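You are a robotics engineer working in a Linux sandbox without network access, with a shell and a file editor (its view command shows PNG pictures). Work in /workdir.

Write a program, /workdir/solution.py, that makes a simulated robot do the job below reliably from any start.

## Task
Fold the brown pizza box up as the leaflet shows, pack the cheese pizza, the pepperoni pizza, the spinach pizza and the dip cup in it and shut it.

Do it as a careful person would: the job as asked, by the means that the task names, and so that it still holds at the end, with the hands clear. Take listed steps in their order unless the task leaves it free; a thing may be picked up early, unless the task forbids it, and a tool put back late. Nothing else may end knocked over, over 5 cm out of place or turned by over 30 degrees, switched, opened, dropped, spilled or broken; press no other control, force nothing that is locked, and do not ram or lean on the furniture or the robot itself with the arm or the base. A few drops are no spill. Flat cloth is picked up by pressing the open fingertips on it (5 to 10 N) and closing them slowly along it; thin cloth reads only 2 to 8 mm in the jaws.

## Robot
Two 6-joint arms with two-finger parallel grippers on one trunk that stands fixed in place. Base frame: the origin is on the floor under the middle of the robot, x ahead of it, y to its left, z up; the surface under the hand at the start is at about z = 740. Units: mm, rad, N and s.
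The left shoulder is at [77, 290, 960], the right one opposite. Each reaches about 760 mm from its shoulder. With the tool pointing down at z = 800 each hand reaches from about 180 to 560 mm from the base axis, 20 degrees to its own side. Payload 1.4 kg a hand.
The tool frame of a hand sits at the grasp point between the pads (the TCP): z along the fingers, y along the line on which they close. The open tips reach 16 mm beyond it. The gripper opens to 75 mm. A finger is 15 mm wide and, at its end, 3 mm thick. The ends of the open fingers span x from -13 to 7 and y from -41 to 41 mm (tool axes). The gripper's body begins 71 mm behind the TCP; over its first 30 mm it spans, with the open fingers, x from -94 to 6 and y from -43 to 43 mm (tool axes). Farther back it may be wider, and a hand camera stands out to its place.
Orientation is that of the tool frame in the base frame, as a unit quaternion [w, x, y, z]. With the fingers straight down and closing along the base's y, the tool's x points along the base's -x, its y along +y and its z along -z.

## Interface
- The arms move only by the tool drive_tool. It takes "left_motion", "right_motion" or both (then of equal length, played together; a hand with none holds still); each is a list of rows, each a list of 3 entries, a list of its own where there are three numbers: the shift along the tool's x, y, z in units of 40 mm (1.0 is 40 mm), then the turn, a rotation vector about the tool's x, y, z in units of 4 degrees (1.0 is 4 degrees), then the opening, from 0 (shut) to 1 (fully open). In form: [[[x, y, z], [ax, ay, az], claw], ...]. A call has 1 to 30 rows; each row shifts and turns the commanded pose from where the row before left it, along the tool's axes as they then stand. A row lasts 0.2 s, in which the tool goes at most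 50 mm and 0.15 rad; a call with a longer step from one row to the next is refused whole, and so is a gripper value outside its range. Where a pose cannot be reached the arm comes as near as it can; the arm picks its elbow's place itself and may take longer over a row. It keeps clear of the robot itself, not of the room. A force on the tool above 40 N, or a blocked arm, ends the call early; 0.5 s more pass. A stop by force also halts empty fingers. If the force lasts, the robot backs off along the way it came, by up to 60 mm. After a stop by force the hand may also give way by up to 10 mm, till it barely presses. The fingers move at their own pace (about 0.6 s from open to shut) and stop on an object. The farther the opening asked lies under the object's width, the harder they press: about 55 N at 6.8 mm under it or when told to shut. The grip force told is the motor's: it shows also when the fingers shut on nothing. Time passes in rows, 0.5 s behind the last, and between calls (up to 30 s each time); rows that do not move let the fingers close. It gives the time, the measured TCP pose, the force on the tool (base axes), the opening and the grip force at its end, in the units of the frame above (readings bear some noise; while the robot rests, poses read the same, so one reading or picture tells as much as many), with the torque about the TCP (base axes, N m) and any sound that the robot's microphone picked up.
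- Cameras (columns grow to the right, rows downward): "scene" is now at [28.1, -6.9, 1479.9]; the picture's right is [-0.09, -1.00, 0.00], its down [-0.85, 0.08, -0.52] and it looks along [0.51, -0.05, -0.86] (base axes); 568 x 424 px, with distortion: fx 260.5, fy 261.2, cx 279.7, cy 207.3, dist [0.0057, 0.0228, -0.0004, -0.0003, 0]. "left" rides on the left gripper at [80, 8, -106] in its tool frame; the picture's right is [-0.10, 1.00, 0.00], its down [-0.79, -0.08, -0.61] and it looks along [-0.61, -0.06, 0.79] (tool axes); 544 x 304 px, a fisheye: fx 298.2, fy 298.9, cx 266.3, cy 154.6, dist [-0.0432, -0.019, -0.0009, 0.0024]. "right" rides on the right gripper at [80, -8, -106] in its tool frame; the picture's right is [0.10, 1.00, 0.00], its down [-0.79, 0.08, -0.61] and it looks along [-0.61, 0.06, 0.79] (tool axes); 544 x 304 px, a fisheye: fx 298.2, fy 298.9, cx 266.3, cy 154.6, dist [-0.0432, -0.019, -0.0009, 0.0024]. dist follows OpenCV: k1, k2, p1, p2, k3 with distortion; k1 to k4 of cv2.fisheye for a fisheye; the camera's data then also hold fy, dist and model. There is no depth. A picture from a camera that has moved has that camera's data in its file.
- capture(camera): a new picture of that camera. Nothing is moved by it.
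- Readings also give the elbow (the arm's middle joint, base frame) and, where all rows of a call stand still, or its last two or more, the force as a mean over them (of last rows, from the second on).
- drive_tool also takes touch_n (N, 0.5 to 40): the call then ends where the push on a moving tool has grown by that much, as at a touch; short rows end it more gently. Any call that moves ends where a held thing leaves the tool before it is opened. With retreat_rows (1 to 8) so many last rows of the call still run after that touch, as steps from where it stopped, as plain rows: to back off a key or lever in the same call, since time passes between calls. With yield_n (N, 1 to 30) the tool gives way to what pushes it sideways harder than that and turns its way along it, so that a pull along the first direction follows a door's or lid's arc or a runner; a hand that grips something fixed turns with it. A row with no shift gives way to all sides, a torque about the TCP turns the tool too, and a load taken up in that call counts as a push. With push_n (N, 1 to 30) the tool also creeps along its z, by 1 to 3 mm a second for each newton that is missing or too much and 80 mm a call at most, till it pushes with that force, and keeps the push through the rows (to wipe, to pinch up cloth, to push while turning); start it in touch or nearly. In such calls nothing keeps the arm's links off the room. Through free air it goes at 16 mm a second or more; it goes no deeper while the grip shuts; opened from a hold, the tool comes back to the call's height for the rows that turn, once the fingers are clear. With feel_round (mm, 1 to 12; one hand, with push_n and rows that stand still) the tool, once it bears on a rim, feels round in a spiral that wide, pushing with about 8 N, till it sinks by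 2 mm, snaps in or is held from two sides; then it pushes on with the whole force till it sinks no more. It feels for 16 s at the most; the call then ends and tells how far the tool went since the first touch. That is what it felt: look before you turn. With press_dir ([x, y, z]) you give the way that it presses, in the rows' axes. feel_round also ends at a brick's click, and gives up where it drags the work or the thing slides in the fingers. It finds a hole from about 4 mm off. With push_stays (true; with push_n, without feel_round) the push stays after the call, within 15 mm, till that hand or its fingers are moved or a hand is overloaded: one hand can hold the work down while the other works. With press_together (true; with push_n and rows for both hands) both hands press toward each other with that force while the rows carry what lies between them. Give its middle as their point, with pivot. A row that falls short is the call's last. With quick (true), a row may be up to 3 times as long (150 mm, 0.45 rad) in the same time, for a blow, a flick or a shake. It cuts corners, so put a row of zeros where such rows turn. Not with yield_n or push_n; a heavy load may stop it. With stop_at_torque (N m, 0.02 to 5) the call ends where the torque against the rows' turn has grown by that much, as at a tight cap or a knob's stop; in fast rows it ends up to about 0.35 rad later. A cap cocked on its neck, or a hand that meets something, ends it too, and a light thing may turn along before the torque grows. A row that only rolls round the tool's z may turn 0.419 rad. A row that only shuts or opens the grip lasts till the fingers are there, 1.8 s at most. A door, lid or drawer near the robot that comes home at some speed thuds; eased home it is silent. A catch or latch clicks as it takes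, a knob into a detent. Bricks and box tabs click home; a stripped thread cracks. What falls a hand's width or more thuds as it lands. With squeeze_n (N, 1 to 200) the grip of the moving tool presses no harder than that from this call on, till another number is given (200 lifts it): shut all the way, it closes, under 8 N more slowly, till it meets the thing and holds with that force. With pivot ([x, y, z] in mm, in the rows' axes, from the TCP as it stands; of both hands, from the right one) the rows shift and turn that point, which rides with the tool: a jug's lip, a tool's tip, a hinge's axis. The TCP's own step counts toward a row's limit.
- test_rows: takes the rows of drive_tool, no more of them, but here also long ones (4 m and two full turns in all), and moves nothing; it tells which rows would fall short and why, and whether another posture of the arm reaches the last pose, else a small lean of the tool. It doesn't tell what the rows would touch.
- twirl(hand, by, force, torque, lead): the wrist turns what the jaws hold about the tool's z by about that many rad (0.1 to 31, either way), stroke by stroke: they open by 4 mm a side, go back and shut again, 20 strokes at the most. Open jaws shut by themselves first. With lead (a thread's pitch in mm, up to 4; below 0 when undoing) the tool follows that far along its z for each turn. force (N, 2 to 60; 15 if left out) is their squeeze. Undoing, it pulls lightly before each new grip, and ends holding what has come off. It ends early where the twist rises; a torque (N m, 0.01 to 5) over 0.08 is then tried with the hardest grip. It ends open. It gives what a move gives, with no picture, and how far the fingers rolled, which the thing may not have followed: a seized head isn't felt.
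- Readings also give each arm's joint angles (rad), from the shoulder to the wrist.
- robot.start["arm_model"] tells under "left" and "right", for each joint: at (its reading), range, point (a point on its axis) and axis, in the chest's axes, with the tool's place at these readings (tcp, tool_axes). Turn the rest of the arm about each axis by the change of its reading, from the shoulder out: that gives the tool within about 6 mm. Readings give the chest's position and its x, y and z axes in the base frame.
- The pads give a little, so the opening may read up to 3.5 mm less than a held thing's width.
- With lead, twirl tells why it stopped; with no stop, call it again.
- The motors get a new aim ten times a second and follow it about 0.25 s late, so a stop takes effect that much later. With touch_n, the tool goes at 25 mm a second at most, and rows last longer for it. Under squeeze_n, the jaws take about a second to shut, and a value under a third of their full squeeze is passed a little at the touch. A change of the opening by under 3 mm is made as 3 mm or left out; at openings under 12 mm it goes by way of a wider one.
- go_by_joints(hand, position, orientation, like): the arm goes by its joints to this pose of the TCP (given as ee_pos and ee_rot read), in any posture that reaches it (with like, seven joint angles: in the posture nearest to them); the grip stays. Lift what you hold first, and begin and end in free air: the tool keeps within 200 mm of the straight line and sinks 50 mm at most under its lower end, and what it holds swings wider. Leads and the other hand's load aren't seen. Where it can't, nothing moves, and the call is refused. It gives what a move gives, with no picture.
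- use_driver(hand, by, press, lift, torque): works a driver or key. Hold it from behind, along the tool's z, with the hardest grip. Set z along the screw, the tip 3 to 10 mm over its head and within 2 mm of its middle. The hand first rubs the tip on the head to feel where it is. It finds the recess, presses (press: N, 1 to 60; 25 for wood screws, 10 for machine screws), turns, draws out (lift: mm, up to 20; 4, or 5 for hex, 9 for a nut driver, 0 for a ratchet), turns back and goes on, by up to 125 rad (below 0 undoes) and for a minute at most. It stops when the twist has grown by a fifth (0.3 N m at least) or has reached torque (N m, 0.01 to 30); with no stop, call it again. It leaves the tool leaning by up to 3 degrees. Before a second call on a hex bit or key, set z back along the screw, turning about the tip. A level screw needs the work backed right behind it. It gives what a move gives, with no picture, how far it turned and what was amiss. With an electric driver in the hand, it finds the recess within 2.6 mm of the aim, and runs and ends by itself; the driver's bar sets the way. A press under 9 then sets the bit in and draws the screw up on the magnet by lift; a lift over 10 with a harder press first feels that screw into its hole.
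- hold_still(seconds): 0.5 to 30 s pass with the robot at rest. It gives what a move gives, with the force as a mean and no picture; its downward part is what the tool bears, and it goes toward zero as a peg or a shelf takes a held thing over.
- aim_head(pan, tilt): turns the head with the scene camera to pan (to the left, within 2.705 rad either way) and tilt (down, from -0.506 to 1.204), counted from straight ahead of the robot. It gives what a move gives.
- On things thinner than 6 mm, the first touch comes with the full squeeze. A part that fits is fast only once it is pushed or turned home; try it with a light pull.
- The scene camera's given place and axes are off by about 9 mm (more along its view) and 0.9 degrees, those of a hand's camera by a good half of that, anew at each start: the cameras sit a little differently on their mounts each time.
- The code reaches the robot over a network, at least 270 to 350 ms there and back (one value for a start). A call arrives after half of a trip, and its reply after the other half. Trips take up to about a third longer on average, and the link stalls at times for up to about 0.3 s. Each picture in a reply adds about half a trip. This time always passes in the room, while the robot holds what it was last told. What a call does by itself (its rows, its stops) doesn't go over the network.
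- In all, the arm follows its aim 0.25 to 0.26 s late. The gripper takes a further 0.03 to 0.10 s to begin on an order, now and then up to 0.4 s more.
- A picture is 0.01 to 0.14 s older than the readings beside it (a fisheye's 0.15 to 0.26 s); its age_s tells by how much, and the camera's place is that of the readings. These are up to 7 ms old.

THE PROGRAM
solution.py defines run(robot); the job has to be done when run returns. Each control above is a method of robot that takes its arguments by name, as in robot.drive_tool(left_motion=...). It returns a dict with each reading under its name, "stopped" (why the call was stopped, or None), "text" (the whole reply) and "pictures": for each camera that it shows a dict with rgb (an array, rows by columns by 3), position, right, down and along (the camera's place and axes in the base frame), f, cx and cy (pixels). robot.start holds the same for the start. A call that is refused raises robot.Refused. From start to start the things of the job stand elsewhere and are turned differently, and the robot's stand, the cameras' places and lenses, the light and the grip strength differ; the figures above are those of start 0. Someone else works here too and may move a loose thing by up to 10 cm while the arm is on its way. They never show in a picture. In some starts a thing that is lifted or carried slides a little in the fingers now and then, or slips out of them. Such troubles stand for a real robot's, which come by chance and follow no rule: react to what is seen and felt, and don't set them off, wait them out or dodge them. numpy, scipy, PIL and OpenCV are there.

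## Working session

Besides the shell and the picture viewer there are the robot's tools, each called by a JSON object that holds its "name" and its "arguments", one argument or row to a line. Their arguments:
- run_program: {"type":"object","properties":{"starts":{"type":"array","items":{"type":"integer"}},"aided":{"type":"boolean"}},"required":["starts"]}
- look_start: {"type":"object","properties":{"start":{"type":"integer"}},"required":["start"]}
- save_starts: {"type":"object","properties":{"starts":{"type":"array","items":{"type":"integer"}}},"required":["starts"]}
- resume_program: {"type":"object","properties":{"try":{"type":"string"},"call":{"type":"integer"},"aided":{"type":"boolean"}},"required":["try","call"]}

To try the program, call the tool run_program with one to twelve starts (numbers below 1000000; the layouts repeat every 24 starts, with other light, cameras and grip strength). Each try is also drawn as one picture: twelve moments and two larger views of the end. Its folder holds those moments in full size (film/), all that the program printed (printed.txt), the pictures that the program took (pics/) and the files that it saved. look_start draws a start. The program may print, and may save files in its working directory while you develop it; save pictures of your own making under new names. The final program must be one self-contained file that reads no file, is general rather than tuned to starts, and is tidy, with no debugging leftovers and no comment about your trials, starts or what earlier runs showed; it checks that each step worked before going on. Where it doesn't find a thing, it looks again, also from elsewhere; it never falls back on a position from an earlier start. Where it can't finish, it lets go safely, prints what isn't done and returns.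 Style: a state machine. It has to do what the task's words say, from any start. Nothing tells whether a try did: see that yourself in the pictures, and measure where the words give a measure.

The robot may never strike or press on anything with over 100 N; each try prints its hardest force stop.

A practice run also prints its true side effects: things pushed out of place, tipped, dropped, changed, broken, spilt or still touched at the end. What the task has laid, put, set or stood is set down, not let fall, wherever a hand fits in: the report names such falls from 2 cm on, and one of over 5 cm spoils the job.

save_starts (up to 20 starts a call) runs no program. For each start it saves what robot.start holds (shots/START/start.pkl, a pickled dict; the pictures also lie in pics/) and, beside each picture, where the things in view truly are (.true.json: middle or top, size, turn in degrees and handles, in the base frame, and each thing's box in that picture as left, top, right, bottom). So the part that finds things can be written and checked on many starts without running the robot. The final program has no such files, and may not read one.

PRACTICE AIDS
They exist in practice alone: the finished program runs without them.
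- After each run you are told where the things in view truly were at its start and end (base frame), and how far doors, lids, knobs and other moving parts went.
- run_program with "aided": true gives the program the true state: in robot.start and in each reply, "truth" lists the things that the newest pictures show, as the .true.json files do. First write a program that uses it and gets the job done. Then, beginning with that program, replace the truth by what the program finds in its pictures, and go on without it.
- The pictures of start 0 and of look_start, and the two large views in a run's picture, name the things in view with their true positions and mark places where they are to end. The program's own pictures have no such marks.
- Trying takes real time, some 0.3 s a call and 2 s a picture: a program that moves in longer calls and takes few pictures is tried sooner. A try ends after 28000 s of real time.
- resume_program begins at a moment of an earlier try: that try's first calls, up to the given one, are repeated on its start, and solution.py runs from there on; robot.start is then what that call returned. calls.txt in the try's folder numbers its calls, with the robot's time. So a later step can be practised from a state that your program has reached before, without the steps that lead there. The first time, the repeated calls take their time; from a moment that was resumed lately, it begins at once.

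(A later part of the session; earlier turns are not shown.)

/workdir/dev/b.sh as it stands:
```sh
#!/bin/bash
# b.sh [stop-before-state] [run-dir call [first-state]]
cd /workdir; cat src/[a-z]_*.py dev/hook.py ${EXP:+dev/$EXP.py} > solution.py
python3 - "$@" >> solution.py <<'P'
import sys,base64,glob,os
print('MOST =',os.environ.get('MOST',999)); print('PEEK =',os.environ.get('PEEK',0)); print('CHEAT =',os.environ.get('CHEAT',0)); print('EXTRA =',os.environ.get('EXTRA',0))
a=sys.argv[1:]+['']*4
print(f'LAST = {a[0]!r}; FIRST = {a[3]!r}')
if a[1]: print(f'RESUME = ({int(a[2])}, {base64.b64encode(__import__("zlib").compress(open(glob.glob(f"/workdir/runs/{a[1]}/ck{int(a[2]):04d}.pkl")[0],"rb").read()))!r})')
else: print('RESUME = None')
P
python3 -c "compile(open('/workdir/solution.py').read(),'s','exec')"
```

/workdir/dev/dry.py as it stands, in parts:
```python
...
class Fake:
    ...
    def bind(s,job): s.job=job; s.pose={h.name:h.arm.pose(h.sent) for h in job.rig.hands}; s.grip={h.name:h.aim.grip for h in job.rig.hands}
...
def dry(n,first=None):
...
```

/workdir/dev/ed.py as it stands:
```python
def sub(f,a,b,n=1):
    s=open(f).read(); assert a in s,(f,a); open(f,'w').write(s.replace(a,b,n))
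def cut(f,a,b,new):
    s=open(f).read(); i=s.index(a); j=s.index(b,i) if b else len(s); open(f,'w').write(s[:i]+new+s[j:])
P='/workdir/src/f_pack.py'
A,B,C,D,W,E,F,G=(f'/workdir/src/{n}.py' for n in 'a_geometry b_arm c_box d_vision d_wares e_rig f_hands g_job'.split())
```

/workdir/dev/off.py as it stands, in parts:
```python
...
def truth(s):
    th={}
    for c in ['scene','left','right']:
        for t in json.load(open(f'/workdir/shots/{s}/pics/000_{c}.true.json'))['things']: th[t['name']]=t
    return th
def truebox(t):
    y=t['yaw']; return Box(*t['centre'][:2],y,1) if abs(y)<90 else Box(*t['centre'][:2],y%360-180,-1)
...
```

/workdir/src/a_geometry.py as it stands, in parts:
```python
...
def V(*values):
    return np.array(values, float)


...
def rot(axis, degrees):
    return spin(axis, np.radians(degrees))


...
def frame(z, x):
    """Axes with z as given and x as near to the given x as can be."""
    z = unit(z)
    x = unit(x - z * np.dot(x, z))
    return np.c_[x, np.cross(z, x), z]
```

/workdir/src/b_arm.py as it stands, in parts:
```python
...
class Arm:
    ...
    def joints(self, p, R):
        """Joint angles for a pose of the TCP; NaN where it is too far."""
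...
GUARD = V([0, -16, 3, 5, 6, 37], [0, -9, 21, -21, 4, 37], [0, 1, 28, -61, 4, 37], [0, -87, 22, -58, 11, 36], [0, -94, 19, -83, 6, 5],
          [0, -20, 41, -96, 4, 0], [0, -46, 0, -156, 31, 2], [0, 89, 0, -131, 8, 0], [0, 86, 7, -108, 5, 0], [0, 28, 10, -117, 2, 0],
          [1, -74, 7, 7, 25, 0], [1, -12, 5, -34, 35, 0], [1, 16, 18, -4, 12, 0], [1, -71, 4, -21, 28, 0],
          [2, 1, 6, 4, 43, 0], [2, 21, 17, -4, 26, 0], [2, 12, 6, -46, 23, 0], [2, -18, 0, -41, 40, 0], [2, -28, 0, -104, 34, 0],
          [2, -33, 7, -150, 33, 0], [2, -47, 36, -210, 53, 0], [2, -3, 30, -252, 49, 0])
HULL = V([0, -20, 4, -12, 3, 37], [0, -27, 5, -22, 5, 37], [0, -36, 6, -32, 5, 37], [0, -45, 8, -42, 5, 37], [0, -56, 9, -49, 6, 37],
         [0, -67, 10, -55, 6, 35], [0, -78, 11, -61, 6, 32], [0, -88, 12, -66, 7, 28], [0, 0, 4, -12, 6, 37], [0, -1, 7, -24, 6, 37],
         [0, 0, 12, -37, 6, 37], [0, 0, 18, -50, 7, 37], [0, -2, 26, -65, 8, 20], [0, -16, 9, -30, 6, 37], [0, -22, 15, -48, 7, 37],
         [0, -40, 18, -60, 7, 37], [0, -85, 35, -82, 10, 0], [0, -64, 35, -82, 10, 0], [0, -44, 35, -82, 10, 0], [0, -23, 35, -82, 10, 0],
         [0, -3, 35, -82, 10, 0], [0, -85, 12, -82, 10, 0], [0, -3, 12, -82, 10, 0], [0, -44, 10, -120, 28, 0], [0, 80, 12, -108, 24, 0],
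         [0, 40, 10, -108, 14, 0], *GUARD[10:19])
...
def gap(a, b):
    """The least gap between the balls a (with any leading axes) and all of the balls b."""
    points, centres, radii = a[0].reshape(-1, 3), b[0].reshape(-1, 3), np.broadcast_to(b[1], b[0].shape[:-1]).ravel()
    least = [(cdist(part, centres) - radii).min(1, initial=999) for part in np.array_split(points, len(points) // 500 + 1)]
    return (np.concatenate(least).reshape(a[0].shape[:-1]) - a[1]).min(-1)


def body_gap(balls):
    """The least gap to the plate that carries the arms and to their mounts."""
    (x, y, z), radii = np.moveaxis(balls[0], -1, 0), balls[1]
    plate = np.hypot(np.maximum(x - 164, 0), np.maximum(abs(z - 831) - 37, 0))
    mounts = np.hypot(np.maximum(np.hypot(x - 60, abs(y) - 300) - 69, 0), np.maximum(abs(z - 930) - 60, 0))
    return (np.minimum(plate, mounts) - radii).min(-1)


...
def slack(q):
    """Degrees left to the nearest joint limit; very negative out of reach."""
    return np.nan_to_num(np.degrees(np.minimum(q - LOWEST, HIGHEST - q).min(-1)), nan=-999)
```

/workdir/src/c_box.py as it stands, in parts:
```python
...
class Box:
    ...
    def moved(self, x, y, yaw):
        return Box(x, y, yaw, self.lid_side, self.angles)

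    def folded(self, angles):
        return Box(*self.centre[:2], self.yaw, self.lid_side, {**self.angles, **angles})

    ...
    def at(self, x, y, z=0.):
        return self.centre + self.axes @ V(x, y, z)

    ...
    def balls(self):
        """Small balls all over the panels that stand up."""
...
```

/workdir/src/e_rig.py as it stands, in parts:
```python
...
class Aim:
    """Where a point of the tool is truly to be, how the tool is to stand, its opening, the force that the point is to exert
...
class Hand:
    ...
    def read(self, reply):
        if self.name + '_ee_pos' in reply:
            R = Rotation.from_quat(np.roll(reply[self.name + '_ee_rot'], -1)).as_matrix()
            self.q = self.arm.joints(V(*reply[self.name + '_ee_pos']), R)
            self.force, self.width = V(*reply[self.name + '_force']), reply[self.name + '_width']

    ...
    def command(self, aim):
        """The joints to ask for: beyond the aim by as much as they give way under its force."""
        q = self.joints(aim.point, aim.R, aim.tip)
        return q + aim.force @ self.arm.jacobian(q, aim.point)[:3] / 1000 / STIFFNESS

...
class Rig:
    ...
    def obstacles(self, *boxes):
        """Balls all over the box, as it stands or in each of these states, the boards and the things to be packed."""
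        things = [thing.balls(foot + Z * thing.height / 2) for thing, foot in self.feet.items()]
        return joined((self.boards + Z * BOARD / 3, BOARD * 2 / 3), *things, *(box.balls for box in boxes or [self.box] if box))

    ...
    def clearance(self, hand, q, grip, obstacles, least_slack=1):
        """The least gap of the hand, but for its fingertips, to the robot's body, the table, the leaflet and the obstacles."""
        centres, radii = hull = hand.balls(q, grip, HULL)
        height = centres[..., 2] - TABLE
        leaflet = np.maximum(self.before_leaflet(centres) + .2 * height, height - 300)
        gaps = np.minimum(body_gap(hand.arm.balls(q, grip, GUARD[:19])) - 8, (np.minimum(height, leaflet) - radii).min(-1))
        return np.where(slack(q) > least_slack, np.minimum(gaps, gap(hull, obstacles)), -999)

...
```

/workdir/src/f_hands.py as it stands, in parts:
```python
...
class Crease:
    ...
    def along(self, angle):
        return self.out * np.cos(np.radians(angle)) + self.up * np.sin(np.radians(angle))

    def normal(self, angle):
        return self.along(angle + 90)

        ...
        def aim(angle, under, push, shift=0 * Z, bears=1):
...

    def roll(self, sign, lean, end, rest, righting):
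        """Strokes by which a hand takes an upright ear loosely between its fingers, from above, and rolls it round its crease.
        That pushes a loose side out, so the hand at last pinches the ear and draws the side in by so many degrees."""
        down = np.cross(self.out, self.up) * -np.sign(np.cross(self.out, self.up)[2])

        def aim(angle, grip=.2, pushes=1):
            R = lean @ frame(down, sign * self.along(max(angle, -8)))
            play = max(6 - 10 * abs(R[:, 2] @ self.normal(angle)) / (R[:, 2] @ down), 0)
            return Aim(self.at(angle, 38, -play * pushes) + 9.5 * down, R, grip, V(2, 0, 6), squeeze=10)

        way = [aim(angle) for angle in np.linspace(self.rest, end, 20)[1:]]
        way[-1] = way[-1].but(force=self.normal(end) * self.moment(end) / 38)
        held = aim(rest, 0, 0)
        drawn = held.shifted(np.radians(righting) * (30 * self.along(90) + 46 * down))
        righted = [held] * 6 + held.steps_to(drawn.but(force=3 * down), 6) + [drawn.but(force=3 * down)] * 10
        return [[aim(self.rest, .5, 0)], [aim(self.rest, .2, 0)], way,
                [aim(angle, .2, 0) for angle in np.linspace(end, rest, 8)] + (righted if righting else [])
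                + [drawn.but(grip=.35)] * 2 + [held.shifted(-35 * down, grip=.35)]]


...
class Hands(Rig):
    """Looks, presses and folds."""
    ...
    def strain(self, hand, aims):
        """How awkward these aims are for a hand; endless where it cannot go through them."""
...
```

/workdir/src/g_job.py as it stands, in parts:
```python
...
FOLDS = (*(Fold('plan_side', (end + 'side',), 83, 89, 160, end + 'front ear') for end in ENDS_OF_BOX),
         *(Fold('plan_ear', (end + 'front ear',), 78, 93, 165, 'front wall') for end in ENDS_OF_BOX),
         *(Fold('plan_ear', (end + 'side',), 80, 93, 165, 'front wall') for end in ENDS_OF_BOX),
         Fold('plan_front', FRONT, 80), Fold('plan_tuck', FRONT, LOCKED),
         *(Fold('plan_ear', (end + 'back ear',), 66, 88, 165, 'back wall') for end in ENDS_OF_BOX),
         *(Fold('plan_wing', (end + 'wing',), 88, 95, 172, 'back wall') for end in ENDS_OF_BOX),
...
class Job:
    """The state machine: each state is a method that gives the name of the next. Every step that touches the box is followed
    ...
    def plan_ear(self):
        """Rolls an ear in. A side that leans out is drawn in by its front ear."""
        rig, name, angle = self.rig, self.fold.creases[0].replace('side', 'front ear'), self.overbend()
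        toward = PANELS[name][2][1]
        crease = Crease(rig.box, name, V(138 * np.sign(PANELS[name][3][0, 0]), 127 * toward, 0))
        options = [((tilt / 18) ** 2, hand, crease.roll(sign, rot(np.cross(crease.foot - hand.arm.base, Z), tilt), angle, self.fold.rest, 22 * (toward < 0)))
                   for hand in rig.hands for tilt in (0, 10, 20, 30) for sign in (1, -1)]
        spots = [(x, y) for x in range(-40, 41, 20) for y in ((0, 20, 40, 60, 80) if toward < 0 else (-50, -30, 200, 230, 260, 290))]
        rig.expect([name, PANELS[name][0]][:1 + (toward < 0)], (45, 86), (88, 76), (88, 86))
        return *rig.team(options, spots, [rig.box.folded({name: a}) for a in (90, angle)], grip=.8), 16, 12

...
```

```bash
cd /workdir; cat src/b_arm.py | head -112; cat /tmp/d1.txt /tmp/d2.txt | grep -v '^The box' | cut -c1-330
```

```text
# ---------------------------------------------------------------- the arms' geometry

WRIST = V(-44, 0, -166)                          # where the last two joint axes meet, in tool axes
TIPS = V(2, 0, 16)                               # the end of the shut fingers
PADS = V(1, 0, 10)                               # the middle of what they hold
STIFFNESS = V(290, 400, 260, 20, 18, 8)          # of the joints, N m / rad
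LOWEST = np.radians([-150, -88, 22, -88, -88, -118])
HIGHEST = np.radians([150, 118, 175, 88, 88, 118])


class Arm:
    """Closed-form kinematics of one arm. Joints: swing, shoulder, elbow, wrist pitch, wrist tilt, roll (rad); all take arrays."""
    UPPER, FORE, DROP, BEND = 264., 252.2, 74., np.radians(13.77)

    def __init__(self, side):
        self.side = side
        self.base = V(60, 300 * side, 960)

    def links(self, q):
        """Axes of the upper arm, forearm, wrist link and tool, and the places of shoulder, elbow, wrist pitch, wrist and TCP."""
        q = np.moveaxis(np.asarray(q, float), -1, 0)
        swing = spin(Z, q[0])
        upper, fore, drop = (swing @ spin(Y, a) for a in (q[1], q[1] + q[2] - self.BEND, q[1] + q[2] + q[3]))
        tool = drop @ spin(X, q[4]) @ spin(Z, q[5])
        shoulder = self.base + 20 * swing[..., 0]
        elbow = shoulder + self.UPPER * upper[..., 2]
        pitch = elbow + self.FORE * fore[..., 2]
        wrist = pitch + self.DROP * drop[..., 2]
        return (upper, fore, drop, tool), (shoulder, elbow, pitch, wrist, wrist - tool @ WRIST)

    def pose(self, q):
        axes, places = self.links(q)
        return places[4], axes[3]

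    def joints(self, p, R):
        """Joint angles for a pose of the TCP; NaN where it is too far."""
        w = p + R @ WRIST - self.base
        swing = np.arctan2(w[..., 1], w[..., 0])
        M = spin(Z, -swing) @ R
        pitch = np.arctan2(M[..., 0, 2], M[..., 2, 2]) % (2 * np.pi)
        out, up = np.hypot(w[..., 0], w[..., 1]) - 20 - self.DROP * np.sin(pitch), w[..., 2] - self.DROP * np.cos(pitch)
        c = (out ** 2 + up ** 2 - self.UPPER ** 2 - self.FORE ** 2) / (2 * self.UPPER * self.FORE)
        bend = np.arccos(np.where(abs(c) <= 1, c, np.nan))
        shoulder = np.arctan2(out, up) - np.arctan2(self.FORE * np.sin(bend), self.UPPER + self.FORE * np.cos(bend))
        elbow = bend + self.BEND
        return np.stack([swing, shoulder, elbow, pitch - shoulder - elbow, -np.arcsin(np.clip(M[..., 1, 2], -1, 1)),
                         np.arctan2(M[..., 1, 0], M[..., 1, 1])], -1)

    def jacobian(self, q, point):
        """How a point of the tool moves (mm) and how the tool turns (rad) for each rad of each joint."""
        (upper, _, drop, tool), (shoulder, elbow, pitch, wrist, _) = self.links(q)
        axes = np.array([Z, upper[:, 1], upper[:, 1], upper[:, 1], drop[:, 0], tool[:, 2]])
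        return np.r_[np.cross(axes, point - np.array([self.base, shoulder, elbow, pitch, wrist, wrist])).T, axes.T]

    def balls(self, q, grip, table):
        """Centres and radii of the balls in a table like GUARD."""
        (_, fore, drop, tool), (_, _, pitch, wrist, tcp) = self.links(q)
        link = np.tile(table[:, 0].astype(int), 2)
        half = table[:, 1:4] + np.multiply.outer(grip, table[:, 5])[..., None] * Y
        axes, origins = np.stack([tool, drop, fore], -3), np.stack([tcp, wrist, pitch], -2)
        return origins[..., link, :] + apply(axes[..., link, :, :], np.concatenate([half, half * [1, -1, 1]], -2)), np.tile(table[:, 4], 2)


# Pairs of balls, left and right of a link (0 tool, 1 wrist link, 2 forearm): link, x, y, z, radius, more y with open fingers.
# GUARD is what the robot keeps clear of itself, HULL what must not touch the room; HULL leaves out the fingers' ENDS.
GUARD = V([0, -16, 3, 5, 6, 37], [0, -9, 21, -21, 4, 37], [0, 1, 28, -61, 4, 37], [0, -87, 22, -58, 11, 36], [0, -94, 19, -83, 6, 5],
          [0, -20, 41, -96, 4, 0], [0, -46, 0, -156, 31, 2], [0, 89, 0, -131, 8, 0], [0, 86, 7, -108, 5, 0], [0, 28, 10, -117, 2, 0],
          [1, -74, 7, 7, 25, 0], [1, -12, 5, -34, 35, 0], [1, 16, 18, -4, 12, 0], [1, -71, 4, -21, 28, 0],
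          [2, 1, 6, 4, 43, 0], [2, 21, 17, -4, 26, 0], [2, 12, 6, -46, 23, 0], [2, -18, 0, -41, 40, 0], [2, -28, 0, -104, 34, 0],
          [2, -33, 7, -150, 33, 0], [2, -47, 36, -210, 53, 0], [2, -3, 30, -252, 49, 0])
HULL = V([0, -20, 4, -12, 3, 37], [0, -27, 5, -22, 5, 37], [0, -36, 6, -32, 5, 37], [0, -45, 8, -42, 5, 37], [0, -56, 9, -49, 6, 37],
         [0, -67, 10, -55, 6, 35], [0, -78, 11, -61, 6, 32], [0, -88, 12, -66, 7, 28], [0, 0, 4, -12, 6, 37], [0, -1, 7, -24, 6, 37],
         [0, 0, 12, -37, 6, 37], [0, 0, 18, -50, 7, 37], [0, -2, 26, -65, 8, 20], [0, -16, 9, -30, 6, 37], [0, -22, 15, -48, 7, 37],
         [0, -40, 18, -60, 7, 37], [0, -85, 35, -82, 10, 0], [0, -64, 35, -82, 10, 0], [0, -44, 35, -82, 10, 0], [0, -23, 35, -82, 10, 0],
         [0, -3, 35, -82, 10, 0], [0, -85, 12, -82, 10, 0], [0, -3, 12, -82, 10, 0], [0, -44, 10, -120, 28, 0], [0, 80, 12, -108, 24, 0],
         [0, 40, 10, -108, 14, 0], *GUARD[10:19])
ENDS = V([0, 0, 2, 11, 6, 37], [0, -10, 2, 4, 6, 37])


def joined(*parts):
    """Several sets of balls as one."""
    return np.concatenate([centres for centres, _ in parts], -2), np.concatenate([np.broadcast_to(radii, centres.shape[-2]) for centres, radii in parts])


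def gap(a, b):
    """The least gap between the balls a (with any leading axes) and all of the balls b."""
    points, centres, radii = a[0].reshape(-1, 3), b[0].reshape(-1, 3), np.broadcast_to(b[1], b[0].shape[:-1]).ravel()
    least = [(cdist(part, centres) - radii).min(1, initial=999) for part in np.array_split(points, len(points) // 500 + 1)]
    return (np.concatenate(least).reshape(a[0].shape[:-1]) - a[1]).min(-1)


def body_gap(balls):
    """The least gap to the plate that carries the arms and to their mounts."""
    (x, y, z), radii = np.moveaxis(balls[0], -1, 0), balls[1]
    plate = np.hypot(np.maximum(x - 164, 0), np.maximum(abs(z - 831) - 37, 0))
    mounts = np.hypot(np.maximum(np.hypot(x - 60, abs(y) - 300) - 69, 0), np.maximum(abs(z - 930) - 60, 0))
    return (np.minimum(plate, mounts) - radii).min(-1)


def plumb(way, tool_way=X, tip=TIPS):
    """Tool axes that put this point of the tool straight below the wrist, with that axis of the tool toward that way."""
    return frame(-Z, way) @ frame(tip - WRIST, tool_way).T


def slack(q):
    """Degrees left to the nearest joint limit; very negative out of reach."""
    return np.nan_to_num(np.degrees(np.minimum(q - LOWEST, HIGHEST - q).min(-1)), nan=-999)
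1 278.0 shift[385. -24.] side4.0 side3.4 ear1.3 ear make_room4.4 shift[355. -66.] ear4.9 front3.2 tuck1.8 ear2.3 ear2.5 wing3.3 wing make_room3.1 shift[395. -84.] wing3.4 flap1.6 h58 pack(0.0,0) h65 pack(0.4,0) h63 pack(2.2,0) h68 pack(2.2,0) lid4.5 shut t=1440 cpu=96
Not finished: the near front ear is not folded, nothing is packed and the box is not shut
3 270.0 shift[380.   6.] side4.0 side3.4 ear1.3 ear make_room give_up t=336 cpu=47
6 326.0 shift[395. -42.] side4.0 side3.4 ear1.3 ear5.1 front3.0 tuck1.7 ear3.5 ear2.3 wing3.4 wing3.5 flap1.8 shift[428. -84.] h58 pack(0.2,0) h65 pack(3.9,22) h63 pack(3.0,22) h67 pack(0.0,0) lid4.8 shut t=1396 cpu=68
7 274.0 shift[380. -60.] side4.0 side3.1 ear1.6 ear4.0 front2.7 tuck1.7 ear3.1 ear2.2 wing3.3 wing3.0 flap1.7 h63 pack(0.5,0) h66 pack(1.4,0) h66 pack(2.2,0) h65 pack(11.1,42) lid3.9 shut t=1374 cpu=66
8 290.0 shift[385. -84.] side4.0 side3.4 ear1.6 ear3.2 front2.7 tuck1.7 ear3.5 ear2.0 wing3.4 wing3.0 flap1.6 h65 pack(2.9,22) h82 pack(4.1,30) h58 pack(0.0,0) h67 pack(0.0,0) lid4.3 shut t=1348 cpu=65
12 286.0 shift[395. -84.] side4.0 side3.4 ear1.6 ear3.1 front2.7 tuck1.7 ear3.6 ear2.0 wing3.4 wing3.1 flap1.6 h65 pack(3.0,22) h66 pack(0.4,0) h58 pack(0.0,0) h65 pack(2.5,12) lid4.5 shut t=1344 cpu=66
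13 238.0 shift[395. -96.] side4.0 side3.5 ear1.6 ear2.8 front2.7 tuck1.7 ear3.6 ear2.0 wing3.5 wing4.5 flap1.6 h55 pack(0.0,0) h67 pack(0.6,0) h63 pack(2.2,0) h68 pack(2.4,0) lid4.7 shut t=1378 cpu=131
17 346.0 shift[395. -84.] side5.2 side3.4 ear1.6 ear3.1 front3.1 tuck1.7 ear3.7 ear2.0 wing3.8 wing3.1 flap1.6 shift[448. -84.] h62 pack(5.7,36) h65 pack(7.7,42) !!pack: the spinach pizza cannot be taken into the box  pack h65 pack(2.8,22) lid make_room4.1 shift[448. -66.] lid5.6 shut t=1401 cpu=66
Not finished: the box is not shut
19 330.0 shift[ 395. -162.] side4.2 side3.4 ear1.9 ear3.0 front3.2 tuck1.7 ear3.5 ear2.0 wing4.3 wing3.2 flap2.0 shift[ 432. -144.] h56 pack(1.3,12) h67 pack(2.8,0) h63 pack(4.6,30) h63 pack(2.2,30) lid make_room give_up t=1206 cpu=64
```

```bash
cd /workdir; cat src/c_box.py; cat src/a_geometry.py | head -70
```

```text
# ---------------------------------------------------------------- the box

CARD = 3.


def mirrored(half):
    return half + [(-x, y) for x, y in half[::-1]]


def blank():
    """The panels: parent, a point of the crease, the way out from it, outline. Flat, from the base's middle, y toward the lid."""
    panels = {'base': (None, (0, 0), (0, 1), mirrored([(91.5, -96.6), (91.5, 96.6)])),
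              'front wall': ('base', (0, -96.6), (0, -1), mirrored([(93, -144.5), (93, -96.6)])),
              'wall top': ('front wall', (0, -144.5), (0, -1), mirrored([(89, -151.5), (89, -144.5)])),
              'inner wall': ('wall top', (0, -151.5), (0, -1), mirrored([(86.4, -195.7), (89, -151.5)])),
              'back wall': ('base', (0, 96.6), (0, 1), mirrored([(92, 96.6), (92, 144.4)])),
              'lid': ('back wall', (0, 144.4), (0, 1), mirrored([(87, 144.4), (87, 327.7)])),
              'flap': ('lid', (0, 327.7), (0, 1), mirrored([(82.5, 327.7), (70.7, 367)]))}
    for end, sign in (('near ', -1), ('far ', 1)):
        for name, parent, at, out, outline in (
                ('side', 'base', (91.5, 0), (1, 0), [(91.5, -93), (140, -93), (140, 93), (91.5, 93)]),
                ('front ear', end + 'side', (0, -93), (0, -1), [(94.5, -151.7), (128, -151.7), (138, -131), (138, -93), (94.5, -93)]),
                ('back ear', end + 'side', (0, 93), (0, 1), [(94.5, 93), (138, 93), (138, 130), (128, 148), (94.5, 148)]),
                ('tab', 'inner wall', (0, -195.7), (0, -1), [(34, -198.7), (66, -198.7), (68, -195.7), (32, -195.7)]),
                ('wing', 'lid', (87, 0), (1, 0), [(87, 150), (97, 152), (108, 161), (119, 177), (127.7, 198), (127.7, 304.5), (87, 321.3)])):
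            panels[end + name] = (parent, (sign * at[0], at[1]), (sign * out[0], out[1]), [(sign * x, y) for x, y in outline[::sign]])
    return {name: (parent, V(*at, 0), V(*out, 0), V(*outline)) for name, (parent, at, out, outline) in panels.items()}


PANELS = blank()
NAMES = list(PANELS)


def within(name, flat):
    """Which of the flat points lie on that panel."""
    corners = PANELS[name][3]
    sides = np.roll(corners, -1, 0) - corners
    inward = sides[:, ::-1] * [-1, 1]
    return (flat[..., :2] @ inward.T > (corners * inward).sum(1)).all(-1)


def borders(pitch=4.):
    """Points along the panels' borders: panel, place, direction, outward normal, and whether it is a cut edge."""
    rows = []
    for i, name in enumerate(NAMES):
        corners = PANELS[name][3]
        for a, b in zip(corners, np.roll(corners, -1, 0)):
            t, n = unit(b - a), int(norm(b - a) / pitch)
            rows += [(i, *(a + (b - a) * (k + .5) / n), 0, *t, 0, t[1], -t[0], 0) for k in range(n)]
    rows = np.array(rows)
    cut = ~np.any([within(name, rows[:, 1:4] + .3 * rows[:, 7:]) for name in NAMES], 0)
    return rows[:, 0].astype(int), rows[:, 1:4], rows[:, 4:7], rows[:, 7:], cut


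class Box:
    """Where the box's base lies and how far each crease is folded. Its x points away from the robot, its y to the lid."""
    OWNER, POINT, ALONG, OUT, CUT = borders()

    def __init__(self, x, y, yaw, lid_side, angles=None):
        self.centre, self.yaw, self.lid_side = V(x, y, TABLE), yaw, lid_side
        self.angles = dict(angles or dict.fromkeys(NAMES, 0.))

    @staticmethod
    def range_of(name):
        return -50 if name.endswith(('ear', 'flap')) else 0, 95 if 'wall' in name else 125

    def moved(self, x, y, yaw):
        return Box(x, y, yaw, self.lid_side, self.angles)

    def folded(self, angles):
        return Box(*self.centre[:2], self.yaw, self.lid_side, {**self.angles, **angles})

    @cached_property
    def axes(self):
        return rot(Z, self.yaw) * [1, self.lid_side, 1]

    def at(self, x, y, z=0.):
        return self.centre + self.axes @ V(x, y, z)

    def holds(self, point):
        return (abs((point - self.centre) @ self.axes)[:2] < 72).all()

    def folds(self, names):
        return sum(self.angles[name] for name in names)

    @cached_property
    def frames(self):
        """For each panel the axes and origin that take it from the flat blank to its place."""
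        frames = {None: (self.axes, self.centre + Z * CARD / 2)}
        for name, (parent, at, out, _) in PANELS.items():
            (R, origin), fold = frames[parent], rot(np.cross(out, Z), self.angles[name])
            frames[name] = (R @ fold, origin + R @ (at - fold @ at))
        return [frames[name] for name in NAMES]

    def place(self, name, flat):
        """Where a point of a panel is; flat z counts from the card's middle toward the box's inside."""
        R, origin = self.frames[NAMES.index(name)]
        return origin + R @ flat

    def ways(self, name):
        """A panel's way out from its crease, and its normal toward the box's inside."""
        R = self.frames[NAMES.index(name)][0]
        return R @ PANELS[name][2], R[:, 2]

    @cached_property
    def rim(self):
        """The border points in place, with their direction, outward normal and their panel's normal."""
        R, origin = (np.array(part)[self.OWNER] for part in zip(*self.frames))
        return apply(R, self.POINT) + origin, apply(R, self.ALONG), apply(R, self.OUT), R[:, :, 2]

    def carried(self, names):
        """Which border points move with the creases of these panels."""
        moves = {None: False}
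        for name, (parent, *_) in PANELS.items():
            moves[name] = name in names or moves[parent]
        return np.array([moves[name] for name in NAMES])[self.OWNER]

    @cached_property
    def balls(self):
        """Small balls all over the panels that stand up."""
        points = [self.rim[0][::2]]
        for (R, origin), (*_, corners) in zip(self.frames, PANELS.values()):
            grid = np.stack(np.meshgrid(*(np.arange(a + 12, b, 24) for a, b in zip(corners.min(0), corners.max(0)))), -1)
            points.append(origin + grid.reshape(-1, 2) @ R[:, :2].T)
        points = np.concatenate(points)
        return np.r_[[self.centre], points[points[:, 2] > TABLE + 5]], 2.

    def hits(self, eye, points, owners):
        """The share of the way from the eye to each point at which that ray first meets a panel other than the point's owner."""
        share = np.full(points.shape[:-1], np.inf)
        for i, (R, origin) in enumerate(self.frames):
            start, ray = (eye - origin) @ R, (points - eye) @ R
            k = -start[2] / np.where(abs(ray[..., 2]) < 1e-6, 1e-6, ray[..., 2])
            met = within(NAMES[i], start + ray * k[..., None]) & (k > 0) & (owners != i)
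            share = np.where(met, np.minimum(share, k), share)
        return share
"""Folds the brown pizza box up, packs three pizzas and the dip cup in it and shuts it. Units: mm, N, degrees unless named rad."""
import itertools
import re
from collections import Counter
from dataclasses import dataclass, field, replace
from functools import cached_property

import cv2
import numpy as np
from scipy.spatial.distance import cdist
from scipy.spatial.transform import Rotation

X, Y, Z = np.eye(3)
HANDS = ('left', 'right')
TABLE = 740.
BOARD = 12.


class Trouble(Exception):
    """A step did not go as it should."""


class NoRoom(Trouble):
    """A step cannot be done where the box stands."""


def V(*values):
    return np.array(values, float)


def norm(v):
    return np.linalg.norm(v, axis=-1)


def unit(v):
    v = np.asarray(v, float)
    return v / (norm(v)[..., None] + 1e-12)


def spin(axis, rad):
    """Rotation matrices about one axis, for an angle or an array of angles."""
    x, y, z = unit(axis)
    k = V([0, -z, y], [z, 0, -x], [-y, x, 0])
    rad = np.asarray(rad, float)[..., None, None]
    return np.eye(3) + np.sin(rad) * k + (1 - np.cos(rad)) * (k @ k)


def rot(axis, degrees):
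    return spin(axis, np.radians(degrees))


def rotvec(R):
    return Rotation.from_matrix(R).as_rotvec()


def rotmat(w):
    return Rotation.from_rotvec(w).as_matrix()


def apply(R, v):
    return (R @ np.asarray(v, float)[..., None])[..., 0]


def frame(z, x):
    """Axes with z as given and x as near to the given x as can be."""
    z = unit(z)
    x = unit(x - z * np.dot(x, z))
    return np.c_[x, np.cross(z, x), z]
```

```bash
cd /workdir; cat > /tmp/t1.py <<'E'
import sys; sys.argv=['x']
exec(open('/workdir/dev/dry.py').read().split("if __name__")[0])
def setup(n,x,y,angles):
    T=truth(n); fake=Fake(n); job=Job(fake); fake.bind(job); rig=job.rig
    b=truebox(T['brown pizza box']); rig.box=b.moved(x,y,0).folded(angles); return job
job=setup(3,380,6,{'far side':90,'near side':91,'far front ear':88,'near front ear':-28,'near back ear':-28,'far back ear':-28})
job.fold=FOLDS[3]; rig=job.rig; rig.table_edge=270
def team(self,options,spots,boxes,grip=0.):
    for cost,hand,parts in options:
        aims=sum(parts,[])[::2]
        q = np.array([hand.joints(aim.point, aim.R, aim.tip) for aim in aims])
        if slack(q).min()<-15: continue
        loaded = min(slack(hand.command(aim)) for aim in aims)
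        grips, loose = np.array([aim.grip for aim in aims]), self.obstacles(None)
        standing = self.box.folded(dict.fromkeys(self.outcomes[-1], 0)).balls
        k=slack(q).argmin()
        print(hand.name,round(cost,1),aims[0].R[:,0].round(1),'slack',slack(q).min().round(),k,np.degrees(q[k]),'loaded',round(loaded),'clear',self.clearance(hand,q,grips,loose).min().round(),body_gap(hand.arm.balls(q, grips, GUARD[:19])).round(),gap(hand.balls(q, grips, HULL[HULL[:, 3] < -45]), standing).min().round(), self.strain(hand,aims))
    return ()
Hands.team=team
job.plan_ear()
E
python3 /tmp/t1.py
```

```text
left 0.3 [ 0.1  1.  -0.1] slack 5.0 10 [ -48.7   35.   108.1   27.7    2.6 -112.9] loaded 6 clear 29.0 [39. 60. 80. 96. 83. 73. 68. 67. 69. 76. 86. 84. 75. 69. 68. 68. 68. 68. 70. 71. 73. 73. 73. 73. 73. 73. 73.] 38.0 1.8615121622291666
left 1.2 [ 0.2  0.9 -0.3] slack 6.0 10 [ -47.7   31.1  119.7   10.2    4.7 -112.5] loaded 6 clear 25.0 [33. 52. 69. 87. 72. 60. 53. 54. 58. 66. 78. 74. 64. 58. 54. 54. 54. 54. 55. 57. 59. 59. 59. 59. 59. 59. 59.] 46.0 1.806994877109128
left 2.8 [ 0.2  0.9 -0.4] slack 6.0 10 [ -46.7   30.   129.6   -8.3    7.  -112.4] loaded 6 clear 18.0 [26. 43. 60. 78. 63. 50. 41. 40. 47. 56. 69. 63. 53. 44. 39. 39. 39. 39. 42. 45. 49. 49. 49. 49. 49. 49. 49.] 54.0 1.7986408994553393
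right 0.0 [ 0.1  1.  -0. ] slack -13.0 0 [ 32.8  14.  139.1  27.8  -0.5 130.8] loaded -13 clear -999.0 [ 45.  68.  90. 108.  96.  86.  81.  79.  79.  84.  94.  93.  85.  80.  80.  80.  80.  80.  82.  84.  87.  87.  87.  87.  87.  87.  87.] 31.0 inf
right 0.3 [0.1 1.  0.1] slack -12.0 0 [ 31.4   8.8 149.5  12.8  -2.5 129.6] loaded -12 clear -999.0 [38. 60. 75. 93. 80. 70. 64. 62. 62. 67. 78. 77. 68. 64. 63. 63. 63. 63. 64. 65. 67. 67. 67. 67. 67. 67. 67.] 41.0 inf
right 1.2 [0.1 1.  0.3] slack -10.0 0 [ 29.8   6.6 159.4  -4.6  -5.  128.5] loaded -10 clear -999.0 [33. 47. 62. 77. 63. 54. 45. 42. 44. 51. 64. 62. 51. 44. 42. 42. 42. 42. 44. 47. 50. 50. 50. 50. 50. 50. 50.] 50.0 inf
right 2.8 [0.1 0.9 0.4] slack -10.0 0 [ 27.9  10.3 168.4 -27.   -7.9 127.7] loaded -10 clear -999.0 [18. 24. 40. 60. 47. 34. 26. 27. 31. 39. 52. 49. 39. 31. 26. 26. 26. 26. 30. 34. 37. 37. 37. 37. 37. 37. 37.] 59.0 inf
```

```bash
cd /workdir; python3 - <<'E'
exec(open('dev/ed.py').read())
sub(F,"def roll(self, sign, lean, end, rest, righting):","def roll(self, sign, lean, first, end, rest, righting):")
sub(F,"""        That pushes a loose side out, so""","""        To spare the wrist's range, the hand stands aslant to the ear till that has reached the first angle.
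        The roll pushes a loose side out, so""")
sub(F,"""            R = lean @ frame(down, sign * self.along(max(angle, -8)))
            play = max(6 - 10 * abs(R[:, 2] @ self.normal(angle)) / (R[:, 2] @ down), 0)
            return Aim(self.at(angle, 38, -play * pushes) + 9.5 * down, R, grip, V(2, 0, 6), squeeze=10)
""","""            slant = np.clip(first - angle, 0, 48)
            R = lean @ frame(down, sign * self.along(angle + slant))
            play = max(6 - slant / 25 - 10 * abs(R[:, 2] @ self.normal(angle)) / (R[:, 2] @ down), 0)
            return Aim(self.at(angle, 38, -play * pushes) + 9.5 * down, R, grip + .25 * np.tan(np.radians(slant)), V(2, 0, 6), squeeze=10)
""")
sub(G,"""        options = [((tilt / 18) ** 2, hand, crease.roll(sign, rot(np.cross(crease.foot - hand.arm.base, Z), tilt), angle, self.fold.rest, 22 * (toward < 0)))
                   for hand in rig.hands for tilt in (0, 10, 20, 30) for sign in (1, -1)]
""","""        leans = [(hand, tilt, rot(np.cross(crease.foot - hand.arm.base, Z), tilt)) for hand in rig.hands for tilt in (0, 10, 20, 30)]
        options = [((tilt / 18) ** 2 + (first + 8) / 18, hand, crease.roll(sign, lean, first, angle, self.fold.rest, 22 * (toward < 0)))
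                   for hand, tilt, lean in leans for sign in (1, -1) for first in (-8, 7, 22)]
""")
E
cat /tmp/d1.txt /tmp/d2.txt | grep -v '^The box' | grep -E '^(9|10|11|22|23|20|21) '| cut -c1-330; export OMP_NUM_THREADS=1; (NOLOOK=1 nohup python3 dev/dry.py 1  > /tmp/d3.txt 2>&1 &) ; NOLOOK=1 python3 dev/dry.py 3; sleep 10; cat /tmp/d3.txt
```

```text
The box is folded, packed and shut.
3 270.0 shift[380.   6.] side4.0 side3.4 ear1.3 ear3.8 front2.7 tuck1.7 shift[395. -78.] ear3.5 ear2.0 wing3.4 wing3.1 flap1.7 h58 pack(0.0,0) h64 pack(0.6,0) h66 pack(2.8,12) h66 pack(2.2,0) lid4.3 shut t=1113 cpu=114
The box is folded, packed and shut.
1 278.0 shift[385. -24.] side4.0 side3.4 ear1.3 ear3.7 front2.7 tuck1.7 ear3.5 ear2.6 wing3.3 wing4.3 flap1.9 h63 pack(0.0,0) h64 pack(0.4,0) h62 pack(2.2,0) h67 pack(2.2,0) lid3.6 shut t=1085 cpu=110
```

```bash
cd /workdir; PEEK=1 dev/b.sh; cat /tmp/d1.txt /tmp/d2.txt | grep -v '^The box' | grep -E '^(9|10|11|22|23|20|21) '| cut -c1-330
```

```text
9 326.0 shift[385. -84.] side4.0 side3.4 ear1.6 ear3.2 front3.1 tuck1.7 ear3.7 ear2.0 wing3.4 wing3.0 flap1.6 shift[428. -84.] h65 pack(3.0,22) h67 pack(0.1,0) h63 pack(3.5,22) h68 pack(2.6,12) lid4.9 shut t=1398 cpu=81
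```

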